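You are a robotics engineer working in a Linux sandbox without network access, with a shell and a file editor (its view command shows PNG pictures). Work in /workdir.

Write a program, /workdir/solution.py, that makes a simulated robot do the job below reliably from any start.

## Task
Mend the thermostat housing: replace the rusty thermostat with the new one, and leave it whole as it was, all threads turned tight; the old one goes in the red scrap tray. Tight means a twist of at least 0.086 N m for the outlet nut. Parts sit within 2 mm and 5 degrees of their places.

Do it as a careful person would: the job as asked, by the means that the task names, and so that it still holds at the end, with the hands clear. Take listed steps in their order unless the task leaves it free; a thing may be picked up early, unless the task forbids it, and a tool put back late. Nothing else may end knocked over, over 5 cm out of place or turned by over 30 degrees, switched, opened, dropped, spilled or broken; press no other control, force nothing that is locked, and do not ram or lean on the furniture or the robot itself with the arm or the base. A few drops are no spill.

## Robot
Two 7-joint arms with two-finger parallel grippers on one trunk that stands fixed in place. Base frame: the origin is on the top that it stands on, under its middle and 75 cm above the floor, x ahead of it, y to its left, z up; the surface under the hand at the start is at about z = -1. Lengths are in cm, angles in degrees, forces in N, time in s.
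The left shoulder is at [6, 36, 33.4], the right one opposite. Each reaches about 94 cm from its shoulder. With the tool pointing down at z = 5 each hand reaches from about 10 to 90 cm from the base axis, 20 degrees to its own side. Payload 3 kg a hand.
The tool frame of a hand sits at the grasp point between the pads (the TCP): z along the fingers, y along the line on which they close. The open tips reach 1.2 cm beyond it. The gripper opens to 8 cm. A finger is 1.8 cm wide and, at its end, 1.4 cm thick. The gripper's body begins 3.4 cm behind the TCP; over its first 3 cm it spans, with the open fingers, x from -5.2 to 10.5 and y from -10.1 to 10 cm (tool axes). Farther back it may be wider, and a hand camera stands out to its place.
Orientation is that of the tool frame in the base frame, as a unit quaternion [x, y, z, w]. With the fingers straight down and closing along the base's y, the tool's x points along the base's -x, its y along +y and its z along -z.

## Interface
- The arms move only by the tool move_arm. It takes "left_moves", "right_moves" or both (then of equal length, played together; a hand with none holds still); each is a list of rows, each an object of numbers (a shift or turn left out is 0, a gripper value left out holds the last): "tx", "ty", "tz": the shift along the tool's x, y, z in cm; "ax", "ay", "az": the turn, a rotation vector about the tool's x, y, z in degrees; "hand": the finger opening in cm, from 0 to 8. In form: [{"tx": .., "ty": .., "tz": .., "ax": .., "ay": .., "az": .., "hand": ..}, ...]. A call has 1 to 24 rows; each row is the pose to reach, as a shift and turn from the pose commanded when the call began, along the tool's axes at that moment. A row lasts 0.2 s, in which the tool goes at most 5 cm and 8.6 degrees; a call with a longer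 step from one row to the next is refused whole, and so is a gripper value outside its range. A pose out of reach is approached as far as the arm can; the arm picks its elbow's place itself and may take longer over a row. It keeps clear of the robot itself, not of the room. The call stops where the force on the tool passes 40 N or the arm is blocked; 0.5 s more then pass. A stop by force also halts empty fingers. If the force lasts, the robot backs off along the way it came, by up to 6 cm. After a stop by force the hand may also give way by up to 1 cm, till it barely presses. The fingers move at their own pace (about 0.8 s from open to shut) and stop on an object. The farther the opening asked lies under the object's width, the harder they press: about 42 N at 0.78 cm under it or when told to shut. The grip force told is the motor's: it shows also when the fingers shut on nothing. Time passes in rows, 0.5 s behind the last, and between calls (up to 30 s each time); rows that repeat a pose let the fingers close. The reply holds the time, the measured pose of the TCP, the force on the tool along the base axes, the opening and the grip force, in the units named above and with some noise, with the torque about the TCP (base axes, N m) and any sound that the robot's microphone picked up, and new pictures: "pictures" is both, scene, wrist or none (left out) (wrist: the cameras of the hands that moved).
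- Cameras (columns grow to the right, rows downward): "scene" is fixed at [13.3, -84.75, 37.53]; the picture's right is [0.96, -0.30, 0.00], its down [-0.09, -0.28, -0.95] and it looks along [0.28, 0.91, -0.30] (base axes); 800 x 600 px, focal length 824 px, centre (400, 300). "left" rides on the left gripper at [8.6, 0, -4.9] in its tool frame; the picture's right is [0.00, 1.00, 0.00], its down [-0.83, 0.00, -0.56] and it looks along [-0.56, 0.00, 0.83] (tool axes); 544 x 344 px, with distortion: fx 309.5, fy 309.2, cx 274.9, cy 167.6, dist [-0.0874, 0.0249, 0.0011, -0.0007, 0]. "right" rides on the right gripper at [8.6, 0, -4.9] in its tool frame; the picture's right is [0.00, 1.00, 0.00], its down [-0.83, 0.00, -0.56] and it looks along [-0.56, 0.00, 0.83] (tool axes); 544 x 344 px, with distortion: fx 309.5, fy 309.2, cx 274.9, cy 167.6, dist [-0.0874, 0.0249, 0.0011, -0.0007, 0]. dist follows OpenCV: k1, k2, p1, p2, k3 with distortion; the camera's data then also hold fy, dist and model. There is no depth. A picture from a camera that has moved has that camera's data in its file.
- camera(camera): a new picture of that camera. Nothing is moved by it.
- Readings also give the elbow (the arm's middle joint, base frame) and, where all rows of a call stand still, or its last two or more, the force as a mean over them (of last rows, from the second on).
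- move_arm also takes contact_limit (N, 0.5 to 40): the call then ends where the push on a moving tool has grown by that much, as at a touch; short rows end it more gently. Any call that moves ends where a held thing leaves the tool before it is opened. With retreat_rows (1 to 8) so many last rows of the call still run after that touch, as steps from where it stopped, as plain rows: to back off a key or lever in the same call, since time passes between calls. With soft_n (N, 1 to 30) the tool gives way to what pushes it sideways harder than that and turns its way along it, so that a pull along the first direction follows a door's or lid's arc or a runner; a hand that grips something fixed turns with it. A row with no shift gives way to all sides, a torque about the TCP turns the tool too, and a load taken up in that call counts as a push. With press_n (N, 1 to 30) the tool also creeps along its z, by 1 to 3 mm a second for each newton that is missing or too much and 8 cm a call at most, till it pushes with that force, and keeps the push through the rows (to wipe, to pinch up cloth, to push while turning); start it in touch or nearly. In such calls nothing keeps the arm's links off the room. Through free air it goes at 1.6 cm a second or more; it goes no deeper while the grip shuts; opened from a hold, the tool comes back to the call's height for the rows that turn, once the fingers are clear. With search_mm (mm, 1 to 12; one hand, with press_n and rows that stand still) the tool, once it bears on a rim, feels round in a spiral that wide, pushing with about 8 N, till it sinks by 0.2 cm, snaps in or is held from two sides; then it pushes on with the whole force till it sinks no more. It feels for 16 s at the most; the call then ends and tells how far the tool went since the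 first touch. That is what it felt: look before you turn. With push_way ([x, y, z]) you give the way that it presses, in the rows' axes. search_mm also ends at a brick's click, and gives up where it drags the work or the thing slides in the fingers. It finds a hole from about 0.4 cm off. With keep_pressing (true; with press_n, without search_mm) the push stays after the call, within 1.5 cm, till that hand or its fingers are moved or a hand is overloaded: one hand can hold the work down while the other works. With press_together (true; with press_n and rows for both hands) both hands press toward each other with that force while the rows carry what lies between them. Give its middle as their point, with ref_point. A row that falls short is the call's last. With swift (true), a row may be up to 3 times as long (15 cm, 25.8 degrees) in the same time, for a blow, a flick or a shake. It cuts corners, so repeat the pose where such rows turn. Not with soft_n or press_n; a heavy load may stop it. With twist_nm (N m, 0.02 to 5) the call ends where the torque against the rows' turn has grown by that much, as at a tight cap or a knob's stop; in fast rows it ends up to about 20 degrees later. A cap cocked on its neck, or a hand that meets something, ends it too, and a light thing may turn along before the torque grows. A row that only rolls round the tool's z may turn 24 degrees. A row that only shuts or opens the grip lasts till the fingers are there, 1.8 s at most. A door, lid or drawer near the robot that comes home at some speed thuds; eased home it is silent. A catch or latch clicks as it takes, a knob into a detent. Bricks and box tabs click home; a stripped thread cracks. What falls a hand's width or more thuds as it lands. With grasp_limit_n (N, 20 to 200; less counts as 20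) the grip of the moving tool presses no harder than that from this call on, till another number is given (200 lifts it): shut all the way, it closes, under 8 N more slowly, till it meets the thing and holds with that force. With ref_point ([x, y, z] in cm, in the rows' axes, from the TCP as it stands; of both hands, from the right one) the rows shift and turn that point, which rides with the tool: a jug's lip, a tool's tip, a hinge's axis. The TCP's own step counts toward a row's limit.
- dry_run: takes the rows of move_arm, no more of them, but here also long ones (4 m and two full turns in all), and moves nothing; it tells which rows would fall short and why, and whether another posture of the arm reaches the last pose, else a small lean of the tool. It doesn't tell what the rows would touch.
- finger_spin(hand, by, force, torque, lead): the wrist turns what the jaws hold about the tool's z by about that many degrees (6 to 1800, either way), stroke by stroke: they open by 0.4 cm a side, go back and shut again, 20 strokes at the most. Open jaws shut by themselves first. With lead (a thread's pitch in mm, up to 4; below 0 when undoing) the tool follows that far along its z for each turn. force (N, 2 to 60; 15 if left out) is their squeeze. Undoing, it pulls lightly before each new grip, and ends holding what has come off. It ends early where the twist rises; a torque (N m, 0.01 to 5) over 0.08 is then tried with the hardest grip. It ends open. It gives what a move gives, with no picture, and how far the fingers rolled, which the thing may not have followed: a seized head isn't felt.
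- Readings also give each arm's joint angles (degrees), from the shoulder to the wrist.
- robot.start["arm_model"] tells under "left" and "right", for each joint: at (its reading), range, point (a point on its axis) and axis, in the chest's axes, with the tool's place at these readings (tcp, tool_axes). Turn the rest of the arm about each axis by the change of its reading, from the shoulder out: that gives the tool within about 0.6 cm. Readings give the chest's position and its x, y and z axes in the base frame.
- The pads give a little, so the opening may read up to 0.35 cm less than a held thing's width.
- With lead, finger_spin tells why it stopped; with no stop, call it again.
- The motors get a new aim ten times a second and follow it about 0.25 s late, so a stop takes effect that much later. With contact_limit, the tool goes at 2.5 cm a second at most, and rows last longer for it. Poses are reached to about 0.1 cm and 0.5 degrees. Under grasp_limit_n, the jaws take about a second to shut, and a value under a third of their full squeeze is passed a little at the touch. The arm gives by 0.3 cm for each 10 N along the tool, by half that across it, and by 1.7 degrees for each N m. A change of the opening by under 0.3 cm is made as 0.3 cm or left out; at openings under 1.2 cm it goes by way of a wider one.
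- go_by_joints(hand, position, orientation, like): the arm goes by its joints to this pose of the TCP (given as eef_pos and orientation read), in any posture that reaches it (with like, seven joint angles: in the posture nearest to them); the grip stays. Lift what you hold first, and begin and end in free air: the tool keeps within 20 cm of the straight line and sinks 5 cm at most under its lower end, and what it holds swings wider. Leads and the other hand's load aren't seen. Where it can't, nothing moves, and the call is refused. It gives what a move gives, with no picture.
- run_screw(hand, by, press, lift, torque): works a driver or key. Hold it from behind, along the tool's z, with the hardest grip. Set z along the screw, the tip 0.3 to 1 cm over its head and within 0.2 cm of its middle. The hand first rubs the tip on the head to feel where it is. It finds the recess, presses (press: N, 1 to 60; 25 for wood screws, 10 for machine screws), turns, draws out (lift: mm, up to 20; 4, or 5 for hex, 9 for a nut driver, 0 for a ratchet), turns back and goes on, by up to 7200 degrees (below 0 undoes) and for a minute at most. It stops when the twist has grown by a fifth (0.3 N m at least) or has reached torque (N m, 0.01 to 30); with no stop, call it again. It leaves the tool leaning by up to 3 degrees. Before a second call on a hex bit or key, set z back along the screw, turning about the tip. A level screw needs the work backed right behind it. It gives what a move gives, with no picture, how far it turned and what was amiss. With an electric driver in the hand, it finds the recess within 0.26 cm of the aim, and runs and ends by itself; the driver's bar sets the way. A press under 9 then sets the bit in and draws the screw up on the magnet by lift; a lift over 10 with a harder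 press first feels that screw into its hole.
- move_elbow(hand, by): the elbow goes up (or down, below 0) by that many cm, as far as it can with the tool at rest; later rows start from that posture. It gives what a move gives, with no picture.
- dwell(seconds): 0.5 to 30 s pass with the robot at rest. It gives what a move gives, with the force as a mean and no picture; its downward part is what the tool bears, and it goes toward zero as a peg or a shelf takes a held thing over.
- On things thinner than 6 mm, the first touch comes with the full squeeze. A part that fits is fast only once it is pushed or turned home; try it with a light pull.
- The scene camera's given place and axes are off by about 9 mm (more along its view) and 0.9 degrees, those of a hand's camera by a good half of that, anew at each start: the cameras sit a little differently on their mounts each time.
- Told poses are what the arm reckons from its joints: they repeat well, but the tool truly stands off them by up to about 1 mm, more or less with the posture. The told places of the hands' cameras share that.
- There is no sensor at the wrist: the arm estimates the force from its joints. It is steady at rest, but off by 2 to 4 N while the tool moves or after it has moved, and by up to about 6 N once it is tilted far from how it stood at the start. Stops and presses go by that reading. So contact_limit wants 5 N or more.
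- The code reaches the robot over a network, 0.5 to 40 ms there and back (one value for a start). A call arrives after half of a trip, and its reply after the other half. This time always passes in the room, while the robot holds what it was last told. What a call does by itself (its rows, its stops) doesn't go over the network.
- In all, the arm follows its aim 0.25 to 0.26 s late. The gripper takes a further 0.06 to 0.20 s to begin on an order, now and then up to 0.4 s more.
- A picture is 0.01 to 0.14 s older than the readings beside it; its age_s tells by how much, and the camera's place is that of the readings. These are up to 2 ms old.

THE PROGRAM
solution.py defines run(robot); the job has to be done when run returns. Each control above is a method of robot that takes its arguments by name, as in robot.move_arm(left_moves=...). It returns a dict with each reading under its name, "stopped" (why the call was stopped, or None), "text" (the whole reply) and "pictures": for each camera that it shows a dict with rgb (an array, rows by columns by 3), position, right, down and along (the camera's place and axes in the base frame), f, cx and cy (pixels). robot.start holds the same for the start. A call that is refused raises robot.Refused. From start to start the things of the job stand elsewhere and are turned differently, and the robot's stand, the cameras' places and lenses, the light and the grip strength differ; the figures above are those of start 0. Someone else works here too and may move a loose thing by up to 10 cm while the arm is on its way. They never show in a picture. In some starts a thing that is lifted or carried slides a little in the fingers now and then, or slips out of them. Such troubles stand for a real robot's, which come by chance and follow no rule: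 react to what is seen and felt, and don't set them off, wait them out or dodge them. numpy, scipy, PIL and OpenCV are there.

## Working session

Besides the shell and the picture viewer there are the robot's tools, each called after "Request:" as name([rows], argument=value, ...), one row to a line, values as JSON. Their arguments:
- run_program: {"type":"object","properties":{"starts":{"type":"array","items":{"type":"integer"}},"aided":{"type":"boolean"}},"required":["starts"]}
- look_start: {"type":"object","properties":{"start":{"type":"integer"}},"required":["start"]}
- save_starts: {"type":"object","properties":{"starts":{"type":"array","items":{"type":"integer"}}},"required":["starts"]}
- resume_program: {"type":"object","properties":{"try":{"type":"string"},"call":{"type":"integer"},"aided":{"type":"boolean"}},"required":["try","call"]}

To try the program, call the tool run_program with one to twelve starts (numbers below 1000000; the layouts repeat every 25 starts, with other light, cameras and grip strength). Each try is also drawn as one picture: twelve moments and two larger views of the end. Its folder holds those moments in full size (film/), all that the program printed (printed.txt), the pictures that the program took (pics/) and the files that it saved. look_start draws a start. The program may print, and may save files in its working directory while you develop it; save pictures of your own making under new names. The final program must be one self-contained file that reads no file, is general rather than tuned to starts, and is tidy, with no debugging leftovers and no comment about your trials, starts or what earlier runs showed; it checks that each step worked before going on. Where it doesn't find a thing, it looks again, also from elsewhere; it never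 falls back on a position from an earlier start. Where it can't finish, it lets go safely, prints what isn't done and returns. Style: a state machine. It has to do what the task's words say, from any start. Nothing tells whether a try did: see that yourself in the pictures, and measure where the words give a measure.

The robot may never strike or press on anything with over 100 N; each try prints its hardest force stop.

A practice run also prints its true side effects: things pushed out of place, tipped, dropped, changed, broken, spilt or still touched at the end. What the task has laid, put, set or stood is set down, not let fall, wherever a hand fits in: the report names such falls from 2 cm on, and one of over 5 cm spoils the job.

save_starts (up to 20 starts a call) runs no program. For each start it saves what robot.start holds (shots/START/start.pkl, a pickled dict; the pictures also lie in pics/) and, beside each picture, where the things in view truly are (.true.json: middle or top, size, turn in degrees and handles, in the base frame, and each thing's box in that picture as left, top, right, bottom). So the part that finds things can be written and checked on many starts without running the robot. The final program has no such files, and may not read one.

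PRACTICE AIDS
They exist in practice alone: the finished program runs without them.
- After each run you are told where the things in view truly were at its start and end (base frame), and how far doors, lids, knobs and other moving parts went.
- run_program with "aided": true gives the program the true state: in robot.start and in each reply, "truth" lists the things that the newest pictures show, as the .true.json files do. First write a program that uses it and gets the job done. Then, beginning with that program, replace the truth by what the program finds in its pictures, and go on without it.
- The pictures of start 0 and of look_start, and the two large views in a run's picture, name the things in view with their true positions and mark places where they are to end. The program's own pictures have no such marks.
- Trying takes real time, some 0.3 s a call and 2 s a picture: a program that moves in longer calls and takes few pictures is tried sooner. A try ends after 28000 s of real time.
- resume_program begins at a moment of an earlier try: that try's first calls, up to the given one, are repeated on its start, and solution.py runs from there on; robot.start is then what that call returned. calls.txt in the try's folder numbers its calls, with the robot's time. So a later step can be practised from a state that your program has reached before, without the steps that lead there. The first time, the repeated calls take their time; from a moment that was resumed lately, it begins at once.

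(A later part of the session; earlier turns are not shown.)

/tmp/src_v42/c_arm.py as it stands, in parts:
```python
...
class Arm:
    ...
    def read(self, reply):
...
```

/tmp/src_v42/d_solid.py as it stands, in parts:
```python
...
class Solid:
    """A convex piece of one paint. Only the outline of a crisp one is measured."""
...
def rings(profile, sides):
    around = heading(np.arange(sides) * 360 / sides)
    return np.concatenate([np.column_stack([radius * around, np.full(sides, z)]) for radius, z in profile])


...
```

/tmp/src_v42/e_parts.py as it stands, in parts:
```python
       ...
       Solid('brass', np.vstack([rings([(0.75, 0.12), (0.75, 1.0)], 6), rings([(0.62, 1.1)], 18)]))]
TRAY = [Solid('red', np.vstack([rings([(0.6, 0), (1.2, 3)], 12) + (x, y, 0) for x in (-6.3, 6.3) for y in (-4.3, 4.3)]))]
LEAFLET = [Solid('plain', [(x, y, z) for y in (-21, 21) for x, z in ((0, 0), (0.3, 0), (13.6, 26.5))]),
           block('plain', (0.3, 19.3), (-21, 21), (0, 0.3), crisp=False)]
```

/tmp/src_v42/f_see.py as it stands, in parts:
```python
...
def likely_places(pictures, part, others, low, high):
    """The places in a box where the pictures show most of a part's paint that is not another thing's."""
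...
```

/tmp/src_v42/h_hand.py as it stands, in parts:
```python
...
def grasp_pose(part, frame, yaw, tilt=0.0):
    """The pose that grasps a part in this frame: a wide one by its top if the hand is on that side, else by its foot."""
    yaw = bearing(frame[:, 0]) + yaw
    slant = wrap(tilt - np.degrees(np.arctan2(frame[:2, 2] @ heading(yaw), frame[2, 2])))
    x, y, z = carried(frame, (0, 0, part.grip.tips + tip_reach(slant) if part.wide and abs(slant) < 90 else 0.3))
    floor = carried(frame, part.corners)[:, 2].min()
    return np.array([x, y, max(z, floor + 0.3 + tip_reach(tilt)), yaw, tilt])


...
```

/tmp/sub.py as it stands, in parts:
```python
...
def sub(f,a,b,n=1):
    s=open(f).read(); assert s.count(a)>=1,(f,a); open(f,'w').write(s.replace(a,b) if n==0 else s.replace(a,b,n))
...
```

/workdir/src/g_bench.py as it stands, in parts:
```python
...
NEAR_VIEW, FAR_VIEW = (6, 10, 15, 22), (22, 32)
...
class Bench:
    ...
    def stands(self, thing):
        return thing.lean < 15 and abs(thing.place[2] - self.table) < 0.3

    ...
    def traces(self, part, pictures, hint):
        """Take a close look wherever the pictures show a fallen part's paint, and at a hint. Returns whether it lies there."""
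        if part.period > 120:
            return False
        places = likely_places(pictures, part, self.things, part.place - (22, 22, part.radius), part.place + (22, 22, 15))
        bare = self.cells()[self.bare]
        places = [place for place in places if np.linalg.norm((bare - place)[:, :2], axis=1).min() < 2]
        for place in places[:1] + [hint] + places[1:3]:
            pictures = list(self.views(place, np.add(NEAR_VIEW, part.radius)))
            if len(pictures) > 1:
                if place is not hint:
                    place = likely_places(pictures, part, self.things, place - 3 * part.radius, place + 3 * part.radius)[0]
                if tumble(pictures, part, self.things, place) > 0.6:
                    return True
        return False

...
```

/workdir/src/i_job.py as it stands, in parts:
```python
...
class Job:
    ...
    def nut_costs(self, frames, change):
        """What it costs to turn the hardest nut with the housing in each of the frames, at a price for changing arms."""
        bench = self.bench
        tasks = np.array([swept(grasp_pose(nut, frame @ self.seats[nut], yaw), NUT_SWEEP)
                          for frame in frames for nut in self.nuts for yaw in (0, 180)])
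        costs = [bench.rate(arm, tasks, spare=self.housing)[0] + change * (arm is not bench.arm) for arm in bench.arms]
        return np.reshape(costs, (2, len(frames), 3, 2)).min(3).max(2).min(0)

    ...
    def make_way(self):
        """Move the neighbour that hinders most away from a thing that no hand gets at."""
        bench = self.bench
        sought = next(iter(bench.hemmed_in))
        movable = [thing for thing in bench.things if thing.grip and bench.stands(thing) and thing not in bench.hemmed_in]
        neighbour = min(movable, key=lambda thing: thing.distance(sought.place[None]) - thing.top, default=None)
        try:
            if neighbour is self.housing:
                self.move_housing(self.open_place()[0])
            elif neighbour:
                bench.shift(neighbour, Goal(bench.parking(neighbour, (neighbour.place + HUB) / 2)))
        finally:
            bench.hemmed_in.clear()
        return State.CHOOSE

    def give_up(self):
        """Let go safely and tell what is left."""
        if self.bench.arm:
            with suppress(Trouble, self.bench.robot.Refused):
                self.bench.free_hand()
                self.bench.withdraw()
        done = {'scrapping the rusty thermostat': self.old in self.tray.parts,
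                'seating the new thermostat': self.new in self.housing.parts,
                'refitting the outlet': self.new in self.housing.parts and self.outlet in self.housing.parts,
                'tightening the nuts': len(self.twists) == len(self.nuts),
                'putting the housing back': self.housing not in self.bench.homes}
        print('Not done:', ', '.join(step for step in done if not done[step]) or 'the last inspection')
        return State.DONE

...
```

View /workdir/view/m.png

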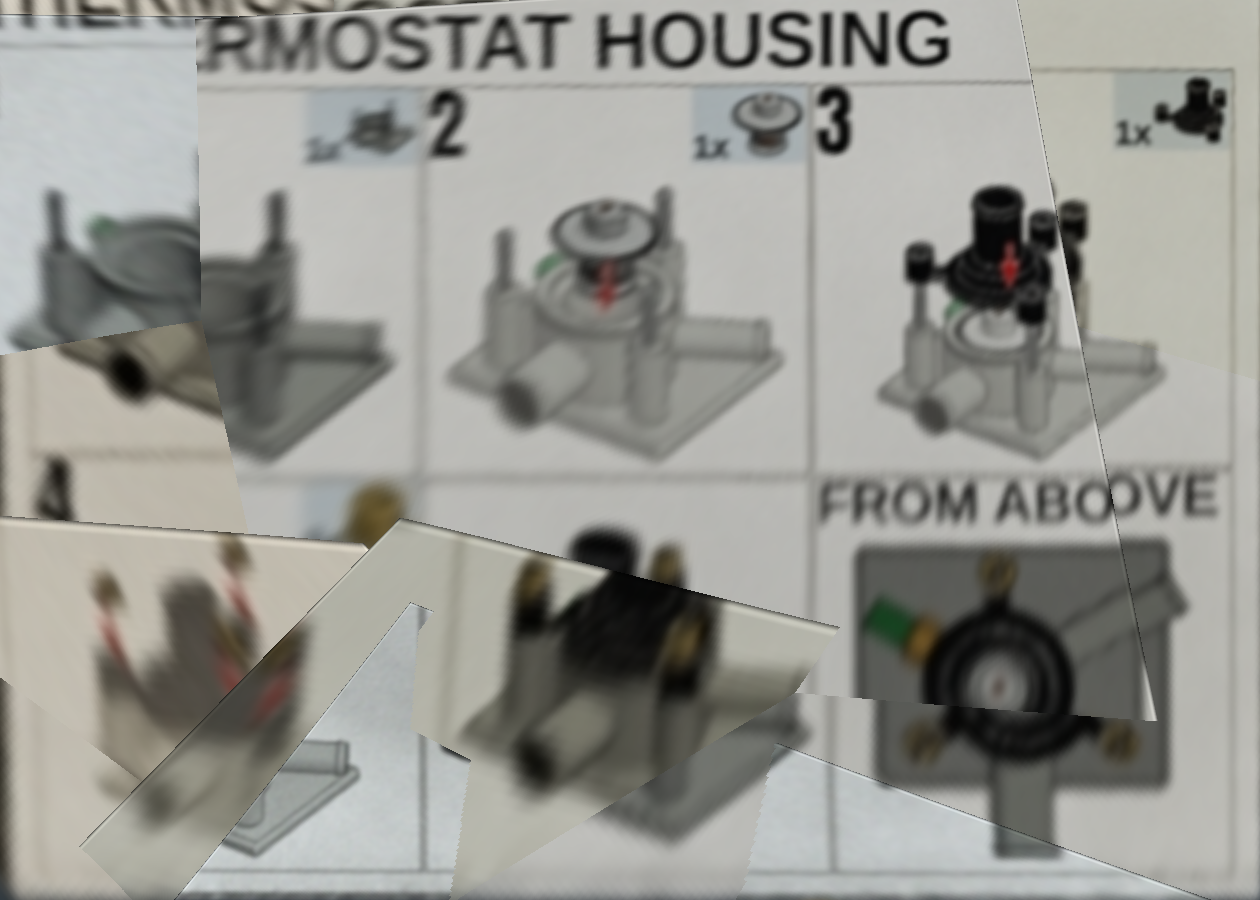

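```bash
cd /workdir; python - <<'EOF'
exec(open('/tmp/sub.py').read())
sub('src/e_parts.py',"TRAY = [Solid('red', np.vstack([rings([(0.6, 0), (1.2, 3)], 12) + (x, y, 0) for x in (-6.3, 6.3) for y in (-4.3, 4.3)]))]",
"""TRAY = [Solid('red', np.vstack([rings([(0.6, 0), (1.2, 3)], 12) + (x, y, 0)
                                for x in (-6.3, 6.3) for y in (-4.3, 4.3)]))]""")
sub('src/g_bench.py','''"""Take a close look wherever the pictures show a fallen part's paint, and at a hint. Returns whether it lies there."""''','''"""Look closely where the pictures show a fallen part's paint, and at a hint. Returns whether it is there."""''')
sub('src/g_bench.py',"""        places = likely_places(pictures, part, self.things, part.place - (22, 22, part.radius), part.place + (22, 22, 15))
""","""        size = part.radius
        places = likely_places(pictures, part, self.things, part.place - (22, 22, size), part.place + (22, 22, 15))
""")
sub('src/g_bench.py',"np.add(NEAR_VIEW, part.radius)","np.add(NEAR_VIEW, size)")
sub('src/g_bench.py',"place - 3 * part.radius, place + 3 * part.radius)[0]","place - 3 * size, place + 3 * size)[0]")
sub('src/h_hand.py','''"""The pose that grasps a part in this frame: a wide one by its top if the hand is on that side, else by its foot."""''','''"""The pose that grasps a part in a frame: a wide one by its top if the hand is on that side, else by its foot."""''')
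sub('src/i_job.py','''"""What it costs to turn the hardest nut with the housing in each of the frames, at a price for changing arms."""''','''"""What it costs to turn the hardest nut with the housing in each frame, at a price for changing arms."""''')
sub('src/i_job.py',"""        movable = [thing for thing in bench.things if thing.grip and bench.stands(thing) and thing not in bench.hemmed_in]
""","""        movable = [thing for thing in bench.things
                   if thing.grip and bench.stands(thing) and thing not in bench.hemmed_in]
""")
sub('src/i_job.py',"or 'the last inspection')","or 'taking the hand clear')")
EOF
awk 'length>120{print FILENAME": "FNR": "length}' src/*.py; ./build.sh "" "" dev/drop.py
```

```text
1958 solution.py
```

Request:
run_program(starts=[500,501,503,504,508,511,513,515,516,519,522,523], aided=true)

```text
start 500: the program ran to its end; ended at 2026 s after 1346 calls; force stops 0; side effects: none; picture: runs/051_start500/film.png
truly, at the start (base frame, cm): thermostat housing middle [20.7, -6.7, 3.5], turned -86.0 degrees; new thermostat middle [22.6, -26.7, 1.4], turned 70.0 degrees; water outlet middle [22.5, -6.2, 7.5], turned -86.0 degrees; outlet nut middle [26.3, -5.9, 7.1], turned -86.0 degrees; outlet nut middle [18.5, -2.1, 7.1], turned -86.0 degrees; outlet nut middle [19.1, -10.7, 7.1], turned -86.0 degrees; leaflet middle [49.9, -9.6, 12.6], turned -67.0 degrees
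truly, at the end (base frame, cm): thermostat housing middle [27.5, -1.7, 4.9], turned -65.0 degrees; new thermostat middle [22.6, -26.7, 1.4], turned 70.0 degrees; water outlet middle [29.5, -1.5, 9.0], turned -66.0 degrees; outlet nut middle [36.0, -24.1, -0.1], turned 90.0 degrees; outlet nut middle [36.7, -5.7, 0.1], turned 33.0 degrees; outlet nut middle [27.7, -6.7, 7.4], turned -65.0 degrees; leaflet middle [49.9, -9.6, 12.6], turned -67.0 degrees; red scrap tray middle [17.3, 9.8, 0.8], turned -78.0 degrees
Not done: scrapping the rusty thermostat, seating the new thermostat, refitting the outlet, tightening the nuts, putting the housing back

start 501: the program ran to its end; ended at 1275 s after 730 calls; force stops 0; side effects: none; picture: runs/051_start501/film.png
truly, at the start (base frame, cm): thermostat housing middle [20.0, -12.0, 4.0], turned -72.0 degrees; new thermostat middle [33.2, -25.9, 2.0], turned 172.0 degrees; water outlet middle [21.6, -11.0, 8.1], turned -72.0 degrees; outlet nut middle [25.2, -9.8, 7.6], turned -72.0 degrees; outlet nut middle [16.7, -8.1, 7.6], turned -72.0 degrees; outlet nut middle [19.5, -16.3, 7.6], turned -72.0 degrees; scrap top [15.0, 21.2, 0.3], turned -80.0 degrees; leaflet middle [50.0, -8.7, 13.2], turned -75.0 degrees
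truly, at the end (base frame, cm): thermostat housing middle [20.1, -12.0, 4.0], turned -70.0 degrees; new thermostat middle [33.2, -25.9, 2.0], turned 172.0 degrees; water outlet middle [18.4, 4.1, 2.9], turned 30.0 degrees; outlet nut middle [32.9, -2.0, 0.4], turned -150.0 degrees; outlet nut middle [31.0, 4.0, 0.4], turned 91.0 degrees; outlet nut middle [33.9, -16.7, 0.4], turned -92.0 degrees; rusty thermostat middle [40.0, -40.4, 2.1], turned 137.0 degrees; scrap top [15.0, 21.2, 0.3], turned -80.0 degrees; leaflet middle [50.3, -8.7, 13.2], turned -74.0 degrees
Not done: scrapping the rusty thermostat, seating the new thermostat, refitting the outlet, tightening the nuts

start 503: the program ran to its end; ended at 2537 s after 1660 calls; force stops 0; side effects: none; picture: runs/051_start503/film.png
truly, at the start (base frame, cm): thermostat housing middle [11.6, 15.7, 4.1], turned -48.0 degrees; new thermostat middle [16.4, -3.9, 2.0], turned -3.0 degrees; water outlet middle [12.7, 17.3, 8.1], turned -48.0 degrees; outlet nut middle [15.5, 19.8, 7.7], turned -48.0 degrees; outlet nut middle [7.1, 18.1, 7.7], turned -48.0 degrees; outlet nut middle [12.8, 11.6, 7.7], turned -48.0 degrees; leaflet middle [51.0, 16.9, 13.2], turned -84.0 degrees; red scrap tray middle [25.7, 36.3, 1.4], turned -96.0 degrees
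truly, at the end (base frame, cm): thermostat housing middle [11.5, 15.7, 4.1], turned -48.0 degrees; new thermostat middle [11.7, 16.5, 4.2], turned 13.0 degrees; water outlet middle [12.7, 17.3, 8.1], turned -48.0 degrees; outlet nut middle [15.5, 19.8, 7.7], turned -112.0 degrees; outlet nut middle [7.0, 18.1, 7.7], turned 98.0 degrees; outlet nut middle [12.7, 11.6, 7.7], turned -52.0 degrees; rusty thermostat middle [25.1, 34.2, 2.4], turned 43.0 degrees; scrap top [25.7, 36.3, 0.3], turned -96.0 degrees; cylinder head middle [3.4, -110.1, 7.1], turned -96.0 degrees; leaflet middle [51.0, 16.9, 13.2], turned -84.0 degrees
Done. Twists of the nuts: 0.22 N m, 0.21 N m, 0.19 N m

start 504: the program ran to its end; ended at 2305 s after 1500 calls; force stops 1, the hardest at 53 N; side effects: none; picture: runs/051_start504/film.png
truly, at the start (base frame, cm): thermostat housing middle [21.7, -21.9, 3.9], turned -59.0 degrees; new thermostat middle [27.1, -37.0, 1.8], turned 109.0 degrees; water outlet middle [23.1, -20.6, 7.9], turned -59.0 degrees; outlet nut middle [26.3, -18.6, 7.5], turned -59.0 degrees; outlet nut middle [17.7, -18.8, 7.5], turned -59.0 degrees; outlet nut middle [22.1, -26.2, 7.5], turned -59.0 degrees; scrap top [17.6, 10.2, 0.1], turned -77.0 degrees; leaflet middle [43.4, -2.7, 13.0], turned -66.0 degrees
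truly, at the end (base frame, cm): thermostat housing middle [27.7, -13.5, 3.9], turned -131.0 degrees; new thermostat middle [27.1, -37.0, 1.8], turned 109.0 degrees; water outlet middle [29.4, -14.4, 7.9], turned -131.0 degrees; outlet nut middle [29.5, -21.1, 1.5], turned -90.0 degrees; outlet nut middle [29.4, -8.6, 7.5], turned -130.0 degrees; outlet nut middle [23.7, -15.2, 7.5], turned -133.0 degrees; rusty thermostat middle [28.5, -13.5, 4.0], turned -129.0 degrees; scrap top [17.6, 10.2, 0.1], turned -77.0 degrees; leaflet middle [54.6, 1.2, 13.0], turned -77.0 degrees; red scrap tray middle [17.6, 10.2, 1.2], turned -77.0 degrees
Not done: scrapping the rusty thermostat, seating the new thermostat, refitting the outlet, tightening the nuts, putting the housing back

start 508: the program ran to its end; ended at 2519 s after 1298 calls; force stops 0; side effects: th old was dropped, not set down; picture: runs/051_start508/film.png
truly, at the start (base frame, cm): thermostat housing middle [20.3, -2.4, 3.6], turned -116.0 degrees; new thermostat middle [11.7, -22.4, 1.5], turned 146.0 degrees; water outlet middle [22.2, -2.8, 7.6], turned -116.0 degrees; scrap top [19.6, 18.7, -0.2], turned -88.0 degrees; leaflet middle [44.7, 0.1, 12.7], turned -85.0 degrees; red scrap tray middle [19.6, 18.7, 0.9], turned -88.0 degrees
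truly, at the end (base frame, cm): thermostat housing middle [20.3, -2.4, 3.6], turned -116.0 degrees; water outlet middle [21.0, -1.0, 7.6], turned 4.0 degrees; outlet nut middle [25.6, -4.4, 7.2], turned -157.0 degrees; outlet nut middle [20.7, 2.7, 7.2], turned -61.0 degrees; outlet nut middle [17.0, -5.1, 7.2], turned 122.0 degrees; rusty thermostat middle [18.6, 14.3, 2.1], turned 174.0 degrees; scrap top [19.6, 18.7, -0.2], turned -88.0 degrees; leaflet middle [44.9, 0.2, 12.7], turned -85.0 degrees; red scrap tray middle [19.6, 18.7, 0.9], turned -88.0 degrees
Done. Twists of the nuts: 0.12 N m, 0.11 N m, 0.22 N m

start 511: the program ran to its end; ended at 741 s after 330 calls; force stops 0; side effects: none; picture: runs/051_start511/film.png
truly, at the start (base frame, cm): thermostat housing middle [22.2, -18.7, 3.9], turned -42.0 degrees; new thermostat middle [7.0, -11.3, 1.8], turned -28.0 degrees; water outlet middle [23.1, -17.0, 7.9], turned -42.0 degrees; outlet nut middle [25.6, -14.2, 7.5], turned -42.0 degrees; outlet nut middle [17.4, -16.9, 7.5], turned -42.0 degrees; outlet nut middle [23.9, -22.7, 7.5], turned -42.0 degrees; rusty thermostat middle [22.3, -17.9, 4.0], turned -42.0 degrees; scrap top [21.3, 19.6, 0.1], turned -93.0 degrees; leaflet middle [45.1, -4.1, 13.0], turned -90.0 degrees
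truly, at the end (base frame, cm): thermostat housing middle [23.9, -15.8, 3.9], turned -39.0 degrees; new thermostat middle [7.0, -11.3, 1.8], turned -28.0 degrees; water outlet middle [30.6, -1.6, 1.9], turned 14.0 degrees; outlet nut middle [25.4, -0.2, 0.3], turned 77.0 degrees; outlet nut middle [31.1, 4.9, 0.3], turned 91.0 degrees; outlet nut middle [25.0, 5.0, 0.3], turned -91.0 degrees; rusty thermostat middle [23.9, -15.0, 4.0], turned -40.0 degrees; scrap top [21.3, 19.6, 0.1], turned -93.0 degrees; leaflet middle [45.1, -4.1, 13.0], turned -90.0 degrees; red scrap tray middle [21.3, 19.6, 1.2], turned -93.0 degrees
Not done: scrapping the rusty thermostat, seating the new thermostat, refitting the outlet, tightening the nuts, putting the housing back

start 513: the program ran to its end; ended at 2129 s after 1379 calls; force stops 1, the hardest at 42 N; side effects: none; picture: runs/051_start513/film.png
truly, at the start (base frame, cm): thermostat housing middle [10.7, -17.3, 3.6], turned -137.0 degrees; new thermostat middle [29.4, -15.9, 1.6], turned -121.0 degrees; water outlet middle [12.3, -18.4, 7.7], turned -137.0 degrees; outlet nut middle [14.9, -21.2, 7.2], turned -137.0 degrees; outlet nut middle [13.0, -12.7, 7.2], turned -137.0 degrees; outlet nut middle [6.6, -18.6, 7.2], turned -137.0 degrees; rusty thermostat middle [11.5, -17.5, 3.8], turned -137.0 degrees; scrap top [19.6, 12.3, -0.1], turned -89.0 degrees; leaflet middle [49.3, -2.8, 12.7], turned -90.0 degrees; red scrap tray middle [19.6, 12.3, 1.0], turned -89.0 degrees
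truly, at the end (base frame, cm): thermostat housing middle [10.8, -17.4, 3.6], turned -137.0 degrees; new thermostat middle [11.6, -17.6, 3.8], turned 53.0 degrees; water outlet middle [12.4, -18.5, 7.7], turned -138.0 degrees; outlet nut middle [15.0, -21.2, 7.2], turned -48.0 degrees; outlet nut middle [13.1, -12.8, 7.2], turned 13.0 degrees; outlet nut middle [6.7, -18.6, 7.2], turned 161.0 degrees; rusty thermostat middle [19.4, 12.1, 2.0], turned 102.0 degrees; scrap top [19.6, 12.3, -0.1], turned -89.0 degrees; leaflet middle [49.3, -2.8, 12.7], turned -90.0 degrees; red scrap tray middle [19.6, 12.3, 1.0], turned -89.0 degrees
Done. Twists of the nuts: 0.15 N m, 0.13 N m, 0.16 N m

start 515: the program ran to its end; ended at 1648 s after 1022 calls; force stops 0; side effects: none; picture: runs/051_start515/film.png
truly, at the start (base frame, cm): thermostat housing middle [9.4, -20.1, 4.1], turned -67.0 degrees; new thermostat middle [24.4, -46.2, 2.0], turned -147.0 degrees; water outlet middle [10.9, -18.9, 8.1], turned -67.0 degrees; outlet nut middle [14.4, -17.5, 7.7], turned -67.0 degrees; outlet nut middle [5.8, -16.4, 7.7], turned -67.0 degrees; outlet nut middle [9.2, -24.4, 7.7], turned -67.0 degrees; rusty thermostat middle [9.8, -19.4, 4.2], turned -67.0 degrees; scrap top [21.1, 7.2, 0.3], turned -102.0 degrees; leaflet middle [44.0, -22.3, 13.2], turned -95.0 degrees; red scrap tray middle [21.1, 7.2, 1.4], turned -102.0 degrees
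truly, at the end (base frame, cm): thermostat housing middle [21.4, -14.1, 4.1], turned -4.0 degrees; new thermostat middle [21.0, -13.4, 4.2], turned 55.0 degrees; water outlet middle [44.9, 16.8, 2.9], turned -50.0 degrees; outlet nut middle [38.0, 10.1, 0.5], turned 150.0 degrees; outlet nut middle [29.5, -0.7, 0.5], turned 88.0 degrees; outlet nut middle [32.9, 8.0, 0.5], turned 150.0 degrees; rusty thermostat middle [21.4, 9.1, 2.4], turned 38.0 degrees; scrap top [21.1, 7.2, 0.3], turned -102.0 degrees; red scrap tray middle [21.1, 7.2, 1.4], turned -102.0 degrees; leaflet middle [44.0, -22.3, 13.2], turned -95.0 degrees
Not done: refitting the outlet, tightening the nuts, putting the housing back

start 516: the program ran to its end; ended at 2366 s after 1437 calls; force stops 0; side effects: none; picture: runs/051_start516/film.png
truly, at the start (base frame, cm): thermostat housing middle [18.0, -11.3, 4.1], turned -146.0 degrees; new thermostat middle [18.9, -29.1, 2.0], turned 17.0 degrees; water outlet middle [19.4, -12.6, 8.1], turned -146.0 degrees; outlet nut middle [21.5, -15.7, 7.7], turned -146.0 degrees; outlet nut middle [20.9, -7.1, 7.7], turned -146.0 degrees; outlet nut middle [13.7, -11.9, 7.7], turned -146.0 degrees; scrap top [20.5, 8.0, 0.3], turned -93.0 degrees; leaflet middle [47.3, -20.4, 13.2], turned -91.0 degrees; red scrap tray middle [20.5, 8.0, 1.4], turned -93.0 degrees
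truly, at the end (base frame, cm): thermostat housing middle [18.0, -11.2, 4.1], turned -146.0 degrees; water outlet middle [19.4, -12.5, 8.1], turned -146.0 degrees; outlet nut middle [21.5, -15.6, 7.7], turned 152.0 degrees; outlet nut middle [20.9, -7.0, 7.7], turned 32.0 degrees; outlet nut middle [13.7, -11.8, 7.7], turned -29.0 degrees; rusty thermostat middle [20.6, 9.9, 2.4], turned 137.0 degrees; scrap top [20.5, 7.9, 0.3], turned -93.0 degrees; red scrap tray middle [20.5, 7.9, 1.4], turned -93.0 degrees; leaflet middle [47.3, -20.4, 13.2], turned -91.0 degrees
Done. Twists of the nuts: 0.20 N m, 0.17 N m, 0.25 N m

start 519: the program ran to its end; ended at 815 s after 653 calls; force stops 0; side effects: th old is still touched; picture: runs/051_start519/film.png
truly, at the start (base frame, cm): thermostat housing middle [16.3, 13.7, 4.0], turned -68.0 degrees; new thermostat middle [20.6, -4.9, 1.9], turned 59.0 degrees; water outlet middle [17.8, 14.7, 8.0], turned -68.0 degrees; outlet nut middle [21.3, 16.1, 7.6], turned -68.0 degrees; outlet nut middle [12.8, 17.4, 7.6], turned -68.0 degrees; scrap top [27.3, 36.6, 0.2], turned -101.0 degrees; red scrap tray middle [27.3, 36.6, 1.3], turned -101.0 degrees; leaflet middle [48.7, -5.7, 13.1], turned -100.0 degrees
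truly, at the end (base frame, cm): thermostat housing middle [22.6, 10.3, 4.0], turned -65.0 degrees; new thermostat middle [20.6, -4.9, 1.9], turned 59.0 degrees; water outlet middle [44.3, 24.0, 2.8], turned -90.0 degrees; outlet nut middle [34.0, 22.7, 0.4], turned 18.0 degrees; outlet nut middle [35.0, -0.1, 0.4], turned -90.0 degrees; outlet nut middle [33.0, -6.1, 0.4], turned -31.0 degrees; rusty thermostat middle [26.6, 1.9, 22.2], turned 1.0 degrees; scrap top [27.3, 36.6, 0.2], turned -101.0 degrees; leaflet middle [48.7, -5.7, 13.1], turned -100.0 degrees; red scrap tray middle [27.3, 36.6, 1.3], turned -101.0 degrees
Not done: scrapping the rusty thermostat, seating the new thermostat, refitting the outlet, tightening the nuts, putting the housing back

start 522: the program ran to its end; ended at 579 s after 262 calls; force stops 0; side effects: none; picture: runs/051_start522/film.png
truly, at the start (base frame, cm): thermostat housing middle [19.7, -18.5, 3.3], turned -153.0 degrees; new thermostat middle [22.0, -38.8, 1.2], turned -160.0 degrees; water outlet middle [20.9, -20.0, 7.4], turned -153.0 degrees; outlet nut middle [22.6, -23.3, 6.9], turned -153.0 degrees; outlet nut middle [23.1, -14.7, 6.9], turned -153.0 degrees; outlet nut middle [15.4, -18.6, 6.9], turned -153.0 degrees; scrap top [15.1, 9.8, -0.4], turned -78.0 degrees; leaflet middle [42.9, -1.2, 12.4], turned -81.0 degrees
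truly, at the end (base frame, cm): thermostat housing middle [23.3, -11.6, 3.3], turned -152.0 degrees; new thermostat middle [22.0, -38.8, 1.2], turned -160.0 degrees; water outlet middle [24.6, -13.1, 7.4], turned -152.0 degrees; outlet nut middle [26.9, -27.0, -0.3], turned -30.0 degrees; outlet nut middle [32.9, -28.9, -0.3], turned -90.0 degrees; outlet nut middle [4.9, -17.9, -0.3], turned -90.0 degrees; scrap top [15.1, 9.8, -0.4], turned -78.0 degrees; leaflet middle [42.9, -1.2, 12.4], turned -81.0 degrees; red scrap tray middle [15.1, 9.8, 0.7], turned -78.0 degrees
Not done: scrapping the rusty thermostat, seating the new thermostat, refitting the outlet, tightening the nuts, putting the housing back

start 523: the program ran to its end; ended at 2153 s after 1412 calls; force stops 0; side effects: none; picture: runs/051_start523/film.png
truly, at the start (base frame, cm): thermostat housing middle [16.5, 10.7, 3.5], turned 119.0 degrees; new thermostat middle [-1.4, 19.8, 1.4], turned 123.0 degrees; water outlet middle [15.1, 9.4, 7.6], turned 119.0 degrees; outlet nut middle [11.8, 7.5, 7.1], turned 119.0 degrees; outlet nut middle [20.4, 7.4, 7.1], turned 119.0 degrees; outlet nut middle [16.2, 15.0, 7.1], turned 119.0 degrees; rusty thermostat middle [16.2, 10.0, 3.6], turned 119.0 degrees; scrap top [3.3, -13.8, -0.2], turned -173.0 degrees
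truly, at the end (base frame, cm): thermostat housing middle [16.4, 10.7, 3.5], turned 118.0 degrees; new thermostat middle [16.1, 10.0, 3.6], turned -72.0 degrees; water outlet middle [15.0, 9.4, 7.6], turned 119.0 degrees; outlet nut middle [11.7, 7.6, 7.1], turned 17.0 degrees; outlet nut middle [20.3, 7.3, 7.1], turned -48.0 degrees; outlet nut middle [16.2, 15.0, 7.1], turned 139.0 degrees; cylinder head middle [16.7, 117.3, 6.6], turned 88.0 degrees
Done. Twists of the nuts: 0.23 N m, 0.29 N m, 0.19 N m
```

```bash
cd /workdir; cat dev/dr.sh; dev/dr.sh 051_start500 051_start501 051_start504 2>&1 | cut -c1-190 | head -170
```

```text
#!/bin/bash
for d in "$@"; do echo == $d; grep "DROP\|tumble\|TROUBLE\|stand_up ===\|!! " /workdir/runs/$d/log.txt | grep -v "forced drop\|slipped out" | sed "s,head pan[^|]*| ,,; s,; the commanded.*,,; s,=======.*,,; s,  *, ,g" | cut -c1-170 | uniq -f2; done
== 051_start500
 52 74 DROP housing [ 23.98 -10.03 10.43 -115.89 -0.12] from housing
 182 382 DROP nut [ 28.59 -11.81 13.02 -27.73 0. ] from housing 4.9
 183 383 !! move_arm heard: thud
 219 419 tumble nut 0.95 at [ 27.84 -11.73 -0.48] [ 28.67 -11.78 0.44] lean 0.59 way -126.32 err [0.17 0.02 0.09] -22.5 tilt 0
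 219 419 stand_up 
 219 419 TROUBLE in approach no hand gets there l141 l141 r143
 237 454 DROP housing [ 26.31 1.77 23.2 -169.9 -27.84] from housing
 238 455 !! move_arm heard: thud
 316 564 TROUBLE in approach no hand gets there l244 l362 r184
 365 633 TROUBLE in search the housing is nowhere to be seen
 438 737 TROUBLE in approach no hand gets there l244 l362 r184
 487 806 TROUBLE in search the housing is nowhere to be seen
 560 911 TROUBLE in approach no hand gets there l244 l362 r184
 609 980 TROUBLE in search the housing is nowhere to be seen
 682 1084 TROUBLE in approach no hand gets there l244 l362 r184
 731 1152 TROUBLE in search the housing is nowhere to be seen
 804 1256 TROUBLE in approach no hand gets there l244 l362 r184
 853 1324 TROUBLE in search the housing is nowhere to be seen
 926 1429 TROUBLE in approach no hand gets there l244 l362 r184
 975 1498 TROUBLE in search the housing is nowhere to be seen
1048 1603 TROUBLE in approach no hand gets there l244 l362 r184
1097 1672 TROUBLE in search the housing is nowhere to be seen
1170 1776 TROUBLE in approach no hand gets there l244 l362 r184
1219 1845 TROUBLE in search the housing is nowhere to be seen
1292 1949 TROUBLE in approach no hand gets there l244 l362 r184
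1341 2018 TROUBLE in search the housing is nowhere to be seen
== 051_start501
 203 493 DROP nut [ 33. -17.01 11.12 -240. -0.16] from housing 13.6
 204 494 !! move_arm heard: thud
 241 532 tumble nut 0.99 at [ 33.86 -16.62 -0.17] [ 33.95 -16.68 -0.1 ] lean 0.47 way -109.4 err [0.05 0.01 0.05] 28.8 tilt 0
 266 562 TROUBLE in approach no hand gets there l228 r6 l2 l1 r227
 287 601 DROP rusty thermostat [ 39.88 -29.01 12.66 0.13 -0.72] from housing 26.2
 288 602 !! move_arm heard: thud
 327 650 tumble rusty thermostat 0.89 at [ 43.4 -28.5 0.94] [ 41.67 -28.55 1.3 ] lean 65.73 way 15.04 err [0.11 0.04 0.05] -0.4 tilt 65
 327 650 stand_up 
 357 700 TROUBLE in stand_up the rusty thermostat was put down askew
 372 717 TROUBLE in approach no hand gets there l101 l103 r2
 457 849 TROUBLE in scrap_old the rusty thermostat does not stay in one place
 459 850 TROUBLE in recover the left arm stopped: fell short
 547 992 TROUBLE in scrap_old the rusty thermostat does not stay in one place
 549 994 TROUBLE in recover the left arm stopped: fell short
 639 1134 TROUBLE in scrap_old the rusty thermostat does not stay in one place
== 051_start504
 108 216 DROP nut [ 29.9 -12.83 13.45 -101.61 0.03] from housing 4.5
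 109 217 !! move_arm heard: thud
 146 257 tumble nut 0.85 at [ 30.17 -12.87 1.01] [ 29.88 -12.9 0.71] lean 0.18 way -128.31 err [-0.03 -0. -0.04] -24.9 tilt 0
 146 257 stand_up 
 146 257 TROUBLE in approach no hand gets there l148 l148 r147
 165 291 !! move_arm stopped in row 5 (left hand): the held thing left the tool
 165 291 TROUBLE in approach the left arm stopped: stopped in row 5 (left hand): the held thing left the tool
 184 310 stand_up 
 184 310 TROUBLE in approach no hand gets there l155 l154 r154
 202 345 DROP housing [ 15.9 -14.54 13.07 -170.02 -14.98] from housing
 224 366 stand_up 
 244 393 TROUBLE in stand_up the nut is not to be seen
 276 427 tumble nut 0.96 at [ 18.88 -11.45 1.01] [ 18.5 -11.54 0.76] lean 0.58 way -93.76 err [0. 0.05 0.01] 28.1 tilt 0
 276 427 stand_up 
 276 427 TROUBLE in approach no hand gets there l147 l148 r148
 303 472 stand_up 
 326 505 TROUBLE in stand_up the nut is not to be seen
 358 540 tumble nut 0.06 at [ 35.99 -22.54 9.86] [ 35.72 -22.78 9.87] lean 98.01 way 22.86 err [2.92 6.33 2.3 ] 22.5 tilt 0
 373 558 tumble nut 0.0 at [ 31.99 -24.06 4.9 ] [ 31.99 -24.06 4.53] lean 0.0 way 0.0 err [-4.21 -1.76 3.78] -28.0 tilt 0
 388 574 tumble nut 0.89 at [ 38.48 -20.05 6.81] [ 36.25 -22.3 0.79] lean 0.44 way 172.87 err [0.05 0. 0.04] 25.6 tilt 0
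 388 574 stand_up 
 388 574 TROUBLE in approach no hand gets there l149 l147 r147
 417 620 stand_up 
 441 656 TROUBLE in stand_up the nut is not to be seen
 476 708 tumble nut 0.0 at [27.19 -9.78 -0.38] [27.19 -9.78 -0.75] lean 0.0 way 0.0 err [-0.91 0.42 -1.5 ] 22.0 tilt 0
 491 724 tumble nut 0.0 at [23.97 -8.08 4.9 ] [23.97 -8.08 4.53] lean 0.0 way 0.0 err [-4.13 2.12 3.78] 22.0 tilt 0
 506 741 tumble nut 0.07 at [ 35.21 -15.31 11.52] [ 35.55 -15.1 11.34] lean 97.83 way -124.45 err [ 7.14 -5.35 9.96] 0.8 tilt 0
 521 758 tumble nut 0.9 at [ 30.51 -10.89 5.43] [ 28.06 -10.18 0.74] lean 0.46 way 166.0 err [-0.04 0.02 -0.01] -26.8 tilt 0
 521 758 stand_up 
 521 758 TROUBLE in approach no hand gets there l145 l145 r147
 550 813 stand_up 
 573 846 TROUBLE in stand_up the nut is not to be seen
 604 879 TROUBLE in approach no hand gets there l101 l103 r2
 604 879 tumble nut 0.0 at [ 47.99 -34. 4.9 ] [ 47.99 -34. 4.53] lean 0.0 way 0.0 err [-1.11 4.5 3.78] 12.0 tilt 0
 636 931 TROUBLE in approach no hand gets there l106 l103 r2
 636 931 tumble nut 0.0 at [ 47.99 -34. 4.9 ] [ 47.99 -34. 4.53] lean 0.0 way 0.0 err [-1.11 4.5 3.78] 12.0 tilt 0
 669 978 TROUBLE in approach no hand gets there l113 l103 r2
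 669 978 tumble nut 0.0 at [ 47.99 -34. 4.9 ] [ 47.99 -34. 4.53] lean 0.0 way 0.0 err [-1.11 4.5 3.78] 12.0 tilt 0
 705 1031 TROUBLE in approach no hand gets there l101 l103 r2
 705 1031 tumble nut 0.0 at [ 48.87 -33.27 1.56] [ 48.87 -33.27 1.18] lean 0.0 way 0.0 err [-0.23 5.23 0.43] 12.0 tilt 0
 719 1056 TROUBLE in approach no hand gets there l112 l103 r2
 719 1056 tumble nut 0.0 at [ 47.99 -34. 4.9 ] [ 47.99 -34. 4.53] lean 0.0 way 0.0 err [-1.11 4.5 3.78] 12.0 tilt 0
 729 1066 TROUBLE in approach no hand gets there l101 l103 r2
 729 1066 tumble nut 0.0 at [ 49.98 -33.27 2.39] [ 49.98 -33.27 2.01] lean 0.0 way 0.0 err [0.88 5.23 1.26] 12.0 tilt 0
 734 1073 TROUBLE in approach no hand gets there l167 l103 r134
 734 1073 TROUBLE in approach no hand gets there l226 l103 r2
 770 1120 TROUBLE in approach no hand gets there l101 l103 r2
 770 1120 tumble nut 0.0 at [ 47.99 -34. 4.9 ] [ 47.99 -34. 4.53] lean 0.0 way 0.0 err [-1.11 4.5 3.78] 12.0 tilt 0
 805 1168 tumble nut 0.0 at [38.36 15.15 3.22] [38.37 15.15 2.84] lean 0.0 way 58.09 err [-11.83 44.65 -4.11] -4.0 tilt 0
 819 1194 TROUBLE in approach no hand gets there l106 l103 r2
 819 1194 tumble nut 0.0 at [ 47.99 -34. 4.9 ] [ 47.99 -34. 4.53] lean 0.0 way 0.0 err [-1.11 4.5 3.78] 12.0 tilt 0
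 837 1218 tumble nut 0.0 at [36.15 16.53 12.62] [36.15 16.54 12.24] lean 0.0 way 109.0 err [-14.05 46.04 5.29] -4.0 tilt 0
 860 1256 tumble nut 0.0 at [36.43 15.15 -0.1 ] [36.43 15.15 -0.48] lean 0.0 way -124.08 err [-13.77 44.65 -7.43] -4.0 tilt 0
 860 1256 TROUBLE in approach no hand gets there l372 l362 r184
 884 1302 TROUBLE in approach no hand gets there l111 l103 r2
 884 1302 tumble nut 0.0 at [ 47.99 -34. 4.9 ] [ 47.99 -34. 4.53] lean 0.0 way 0.0 err [-1.11 4.5 3.78] 12.0 tilt 0
 884 1302 TROUBLE in search the nut is nowhere to be seen
 886 1305 TROUBLE in recover the left arm stopped: fell short
 914 1340 TROUBLE in approach no hand gets there l106 l103 r2
 914 1340 tumble nut 0.0 at [ 47.99 -34. 4.9 ] [ 47.99 -34. 4.53] lean 0.0 way 0.0 err [-1.11 4.5 3.78] 12.0 tilt 0
 946 1392 TROUBLE in approach no hand gets there l113 l103 r2
 946 1392 tumble nut 0.0 at [ 47.99 -34. 4.9 ] [ 47.99 -34. 4.53] lean 0.0 way 0.0 err [-1.11 4.5 3.78] 12.0 tilt 0
 979 1440 TROUBLE in approach no hand gets there l111 l103 r2
 979 1440 tumble nut 0.0 at [ 47.99 -34. 4.9 ] [ 47.99 -34. 4.53] lean 0.0 way 0.0 err [-1.11 4.5 3.78] 12.0 tilt 0
1013 1488 TROUBLE in approach no hand gets there l101 l103 r2
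1013 1488 tumble nut 0.0 at [ 51.92 -34.66 2.11] [ 51.92 -34.66 1.74] lean 0.0 way 0.0 err [2.82 3.84 0.99] 12.0 tilt 0
1028 1511 TROUBLE in approach no hand gets there l104 l103 r2
1028 1511 tumble nut 0.0 at [ 47.99 -34. 4.9 ] [ 47.99 -34. 4.53] lean 0.0 way 0.0 err [-1.11 4.5 3.78] 12.0 tilt 0
1038 1522 TROUBLE in approach no hand gets there l101 l103 r2
1038 1522 tumble nut 0.0 at [ 49.98 -33.27 2.67] [ 49.98 -33.27 2.29] lean 0.0 way 0.0 err [0.88 5.23 1.54] 12.0 tilt 0
1053 1540 tumble nut 1.0 at [ 50.53 -29.96 7.64] [ 50.13 -29.52 6.89] lean 0.23 way -125.13 err [-0.07 -0.02 -0.06] -25.7 tilt 0
1053 1540 stand_up 
1053 1540 TROUBLE in approach no hand gets there l124 l125 r124
1076 1574 DROP housing [ 47.98 -33.99 16.66 -175.77 15. ] from housing
1093 1591 TROUBLE in approach no hand gets there l112 l103 r2
1093 1591 stand_up 
1093 1591 TROUBLE in approach no hand gets there l124 l127 r125
1112 1626 DROP housing [ 31.4 -7.46 32.66 -59.18 -2.81] from housing
1113 1627 !! move_arm heard: thud, thud
1139 1662 stand_up 
1158 1696 TROUBLE in approach no hand gets there l102 l103 r2
1158 1696 TROUBLE in stand_up the nut is not to be seen
1172 1714 TROUBLE in approach no hand gets there l102 l103 r2
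1189 1740 tumble nut 0.91 at [ 27.52 -13.13 1.84] [ 27.73 -12.8 1.63] lean 99.1 way -114.33 err [0. 0.01 0.05] 28.1 tilt 102
1189 1740 stand_up 
1189 1740 TROUBLE in approach no hand gets there l134 l134 r137
1218 1797 stand_up 
1245 1842 TROUBLE in stand_up the nut is not to be seen
1273 1877 TROUBLE in approach no hand gets there l101 l103 r2
1273 1877 tumble nut 0.0 at [ 50.77 -34.86 4.9 ] [ 50.77 -34.86 4.53] lean 0.0 way 0.0 err [ 4.27 -2.56 -2.42] -28.0 tilt 0
1291 1910 TROUBLE in approach no hand gets there l143 l128 r140
1291 1910 TROUBLE in approach no hand gets there l169 l170 r170
1291 1910 TROUBLE in approach no hand gets there l181 l178 r177
1307 1940 TROUBLE in approach no hand gets there l102 l103 r2
1307 1940 tumble nut 0.0 at [ 50.77 -34.86 4.9 ] [ 50.77 -34.86 4.53] lean 0.0 way 0.0 err [ 4.27 -2.56 -2.42] -28.0 tilt 0
1316 1956 TROUBLE in approach no hand gets there l166 l159 r172
1316 1956 TROUBLE in approach no hand gets there l161 l167 r157
1329 1982 !! move_arm stops so far: 1, the hardest at 53 N | stopped in row 24 (left hand): the force on the tool passed its limit at 53 N (the readings are from after th
1329 1982 TROUBLE in approach the left arm stopped: stopped in row 24 (left hand): the force on the tool passed its limit at 53 N (the readings are from after the stop)
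1347 2012 TROUBLE in approach no hand gets there l102 l103 r2
1359 2028 tumble nut 0.94 at [ 45.85 -40.88 1.28] [ 46.12 -40.28 1.48] lean 97.86 way -141.49 err [-0.11 -0.02 -0.1 ] 29.1 tilt 102
1359 2028 stand_up 
1359 2028 TROUBLE in approach no hand gets there l173 l168 r135
1389 2085 stand_up 
1420 2147 TROUBLE in approach no hand gets there r130 r128 l135
1451 2201 stand_up 
1467 2245 TROUBLE in approach no hand gets there l139 l133 r134
1490 2293 DROP housing [ 28.48 -13.68 13.64 58.89 15. ] from housing
```

```bash
cd /workdir; for s in 508 511 515 519 522; do dev/dr.sh 051_start$s 2>&1 | grep -v "heard: thud" | cut -c1-175 | head -26; done
```

```text
== 051_start508
 53 71 DROP housing [ 25.04 -4.02 11.55 -205.73 0.08] from housing
 283 781 DROP outlet [ 25.94 -5.43 13.54 -59.85 0.02] from housing 1.8
 320 816 tumble outlet 0.84 at [23.41 -7.22 8.62] [25.05 -5.66 5.95] lean 31.02 way -138.25 err [-1.86 -0.54 -1.02] -2.9 tilt 31
 320 816 stand_up 
 397 934 DROP rusty thermostat [20.25 18.11 13.01 97.38 0.32] from housing 22.4
 434 970 tumble rusty thermostat 0.92 at [18.71 14.58 2.45] [19.58 15.08 3.9 ] lean 144.53 way -142.7 err [0.02 0.04 0.11] 0.1 tilt 143
 434 970 TROUBLE in approach no hand gets there l1 r1 r229 r231 l125
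 489 1070 DROP new thermostat [ 12.32 -15.88 13. -70.27 -0.09] from housing 17.6
 548 1146 TROUBLE in approach no hand gets there l2 r2 l41 r41 l49 l43 r54
 571 1201 DROP outlet [ 33.47 -27.01 13.56 -14.09 0.05] from housing 24.7
 620 1300 tumble outlet 0.88 at [ 31.66 -28.1 -0.87] [ 31.3 -27.57 0.16] lean 11.48 way -7.68 err [ 1.93 0.85 -0.32] 0.1 tilt 12
 620 1300 stand_up 
 660 1345 DROP outlet [ 37.98 -30. 8.4 -159.02 0. ] from housing 29.2
== 051_start511
 256 566 DROP outlet [ 25.77 -8.48 13.75 -87.86 -0.03] from housing 6.8
 293 602 tumble outlet 0.92 at [29.8 -1.51 2.25] [28.62 -3.47 3.61] lean 113.88 way 68.58 err [-2.08 0.84 -0.07] -52.3 tilt 114
 293 602 stand_up 
 293 602 TROUBLE in approach no hand gets there l5 l4 r3
 295 616 TROUBLE in approach no hand gets there l3 r3 l128 r125 l33 l125 r241
 297 628 stand_up 
 297 628 TROUBLE in approach no hand gets there l5 l4 r3
 299 632 TROUBLE in approach no hand gets there l3 r3 l128 r125 l125 l125 r241
 301 643 stand_up 
 301 643 TROUBLE in approach no hand gets there l6 l4 r3
 303 647 TROUBLE in approach no hand gets there l3 r3 l128 r125 l125 l125 r241
 305 658 stand_up 
 305 658 TROUBLE in approach no hand gets there l6 l4 r3
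 307 662 TROUBLE in approach no hand gets there l3 r3 l128 r125 l125 l125 r241
 309 672 stand_up 
 309 672 TROUBLE in approach no hand gets there l6 l4 r3
 311 676 TROUBLE in approach no hand gets there l3 r3 l128 r125 l125 l125 r241
 313 687 stand_up 
 313 687 TROUBLE in approach no hand gets there l6 l4 r3
 315 691 TROUBLE in approach no hand gets there l3 r3 l128 r125 l125 l125 r241
 317 702 stand_up 
 317 702 TROUBLE in approach no hand gets there l6 l4 r3
 319 706 TROUBLE in approach no hand gets there l3 r3 l128 r125 l125 l125 r241
 321 715 stand_up 
 321 715 TROUBLE in approach no hand gets there l6 l4 r3
== 051_start515
 54 86 DROP housing [ 22.8 -12.66 14.16 -114.32 -28.09] from housing
 130 254 DROP nut [ 38.07 9.88 13.16 -60. -0.26] from housing 25.9
 170 302 tumble nut 0.98 at [37.85 10.09 -0.46] [37.97 10.11 -0.15] lean 0.92 way -104.17 err [-0.03 -0. -0.1 ] 29.7 tilt 0
 221 450 DROP nut [29.45 -0.75 13.62 -2.02 0.08] from housing 12.3
 259 491 tumble nut 0.98 at [29.6 -0.94 -0.46] [29.5 -0.75 -0.11] lean 0.44 way 175.45 err [-0.01 -0.05 -0.06] -29.3 tilt 0
 365 722 DROP rusty thermostat [ 20.51 -13.27 12.26 -13.83 0. ] from housing 0.0
 407 772 tumble rusty thermostat 0.91 at [ 20.6 -13.32 4.38] [ 20.43 -13.28 7.63] lean 176.5 way 9.69 err [-0.05 0.04 1.36] -0.2 tilt 0
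 407 772 stand_up 
 424 800 !! move_arm stopped in row 7 (left hand): the held thing left the tool
 424 800 TROUBLE in approach the left arm stopped: stopped in row 7 (left hand): the held thing left the tool
 458 839 tumble rusty thermostat 0.87 at [ 20.29 -13.5 3.89] [ 20.45 -13.29 7.56] lean 177.02 way 39.4 err [-0.07 0.08 1.28] 0.2 tilt 0
 458 839 stand_up 
 468 852 TROUBLE in grasp the rusty thermostat is not in the jaws as it should be
 506 904 tumble rusty thermostat 0.91 at [ 20.75 -13.52 4.38] [ 20.82 -13.41 7.68] lean 175.9 way -5.25 err [-0.13 0.07 1.4 ] 0.1 tilt 0
 506 904 stand_up 
 528 949 TROUBLE in stand_up something stands where the rusty thermostat was to go
 541 976 TROUBLE in recover the rusty thermostat was put down askew
 573 1012 tumble rusty thermostat 0.98 at [37.49 28.01 1.92] [36.36 26.12 1.26] lean 65.27 way 57.1 err [-0.01 0.01 -0.07] -0.3 tilt 65
 573 1012 stand_up 
 626 1102 TROUBLE in approach no hand gets there l1 r227 l283 l282 r228
 724 1338 DROP new thermostat [ 38.1 19.3 13.56 -118.7 -0.03] from housing 37.0
 805 1450 DROP outlet [ 43.24 15.07 13.98 -39.43 0. ] from housing 36.2
 841 1492 TROUBLE in approach no hand gets there l129 l136
== 051_start519
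 111 224 DROP nut [ 34.05 23. 5.1 180. 0.11] from housing 16.4
 148 264 tumble nut 0.96 at [34.11 22.73 -0.81] [33.95 22.7 -0.17] lean 0.83 way 53.52 err [-0.05 0.01 -0.02] 29.8 tilt 0
 292 602 TROUBLE in approach no hand gets there l228 r159 r1 r1 l124
 308 638 DROP rusty thermostat [ 32.98 -12.01 13.32 -0.01 0.55] from housing 25.0
 349 690 tumble rusty thermostat 0.83 at [ 28.51 -13.04 2.33] [ 31.19 -12.4 1.22] lean 65.58 way -167.5 err [-0.06 -0.01 0.08] -0.5 tilt 65
 349 690 stand_up 
 392 724 TROUBLE in approach no hand gets there r22 r23 r19 r229
 421 738 TROUBLE in approach no hand gets there r22 r234 r19 r230
 450 747 TROUBLE in approach no hand gets there r22 r237 r19 r229
== 051_start522
 241 547 TROUBLE in approach no hand gets there l128 r3 l19 l1 r123
 243 550 TROUBLE in approach no hand gets there l141 r3 l19 l1 r123
 245 554 TROUBLE in approach no hand gets there l141 r3 l18 l1 r123
 247 557 TROUBLE in approach no hand gets there l141 r3 l19 l1 r123
```

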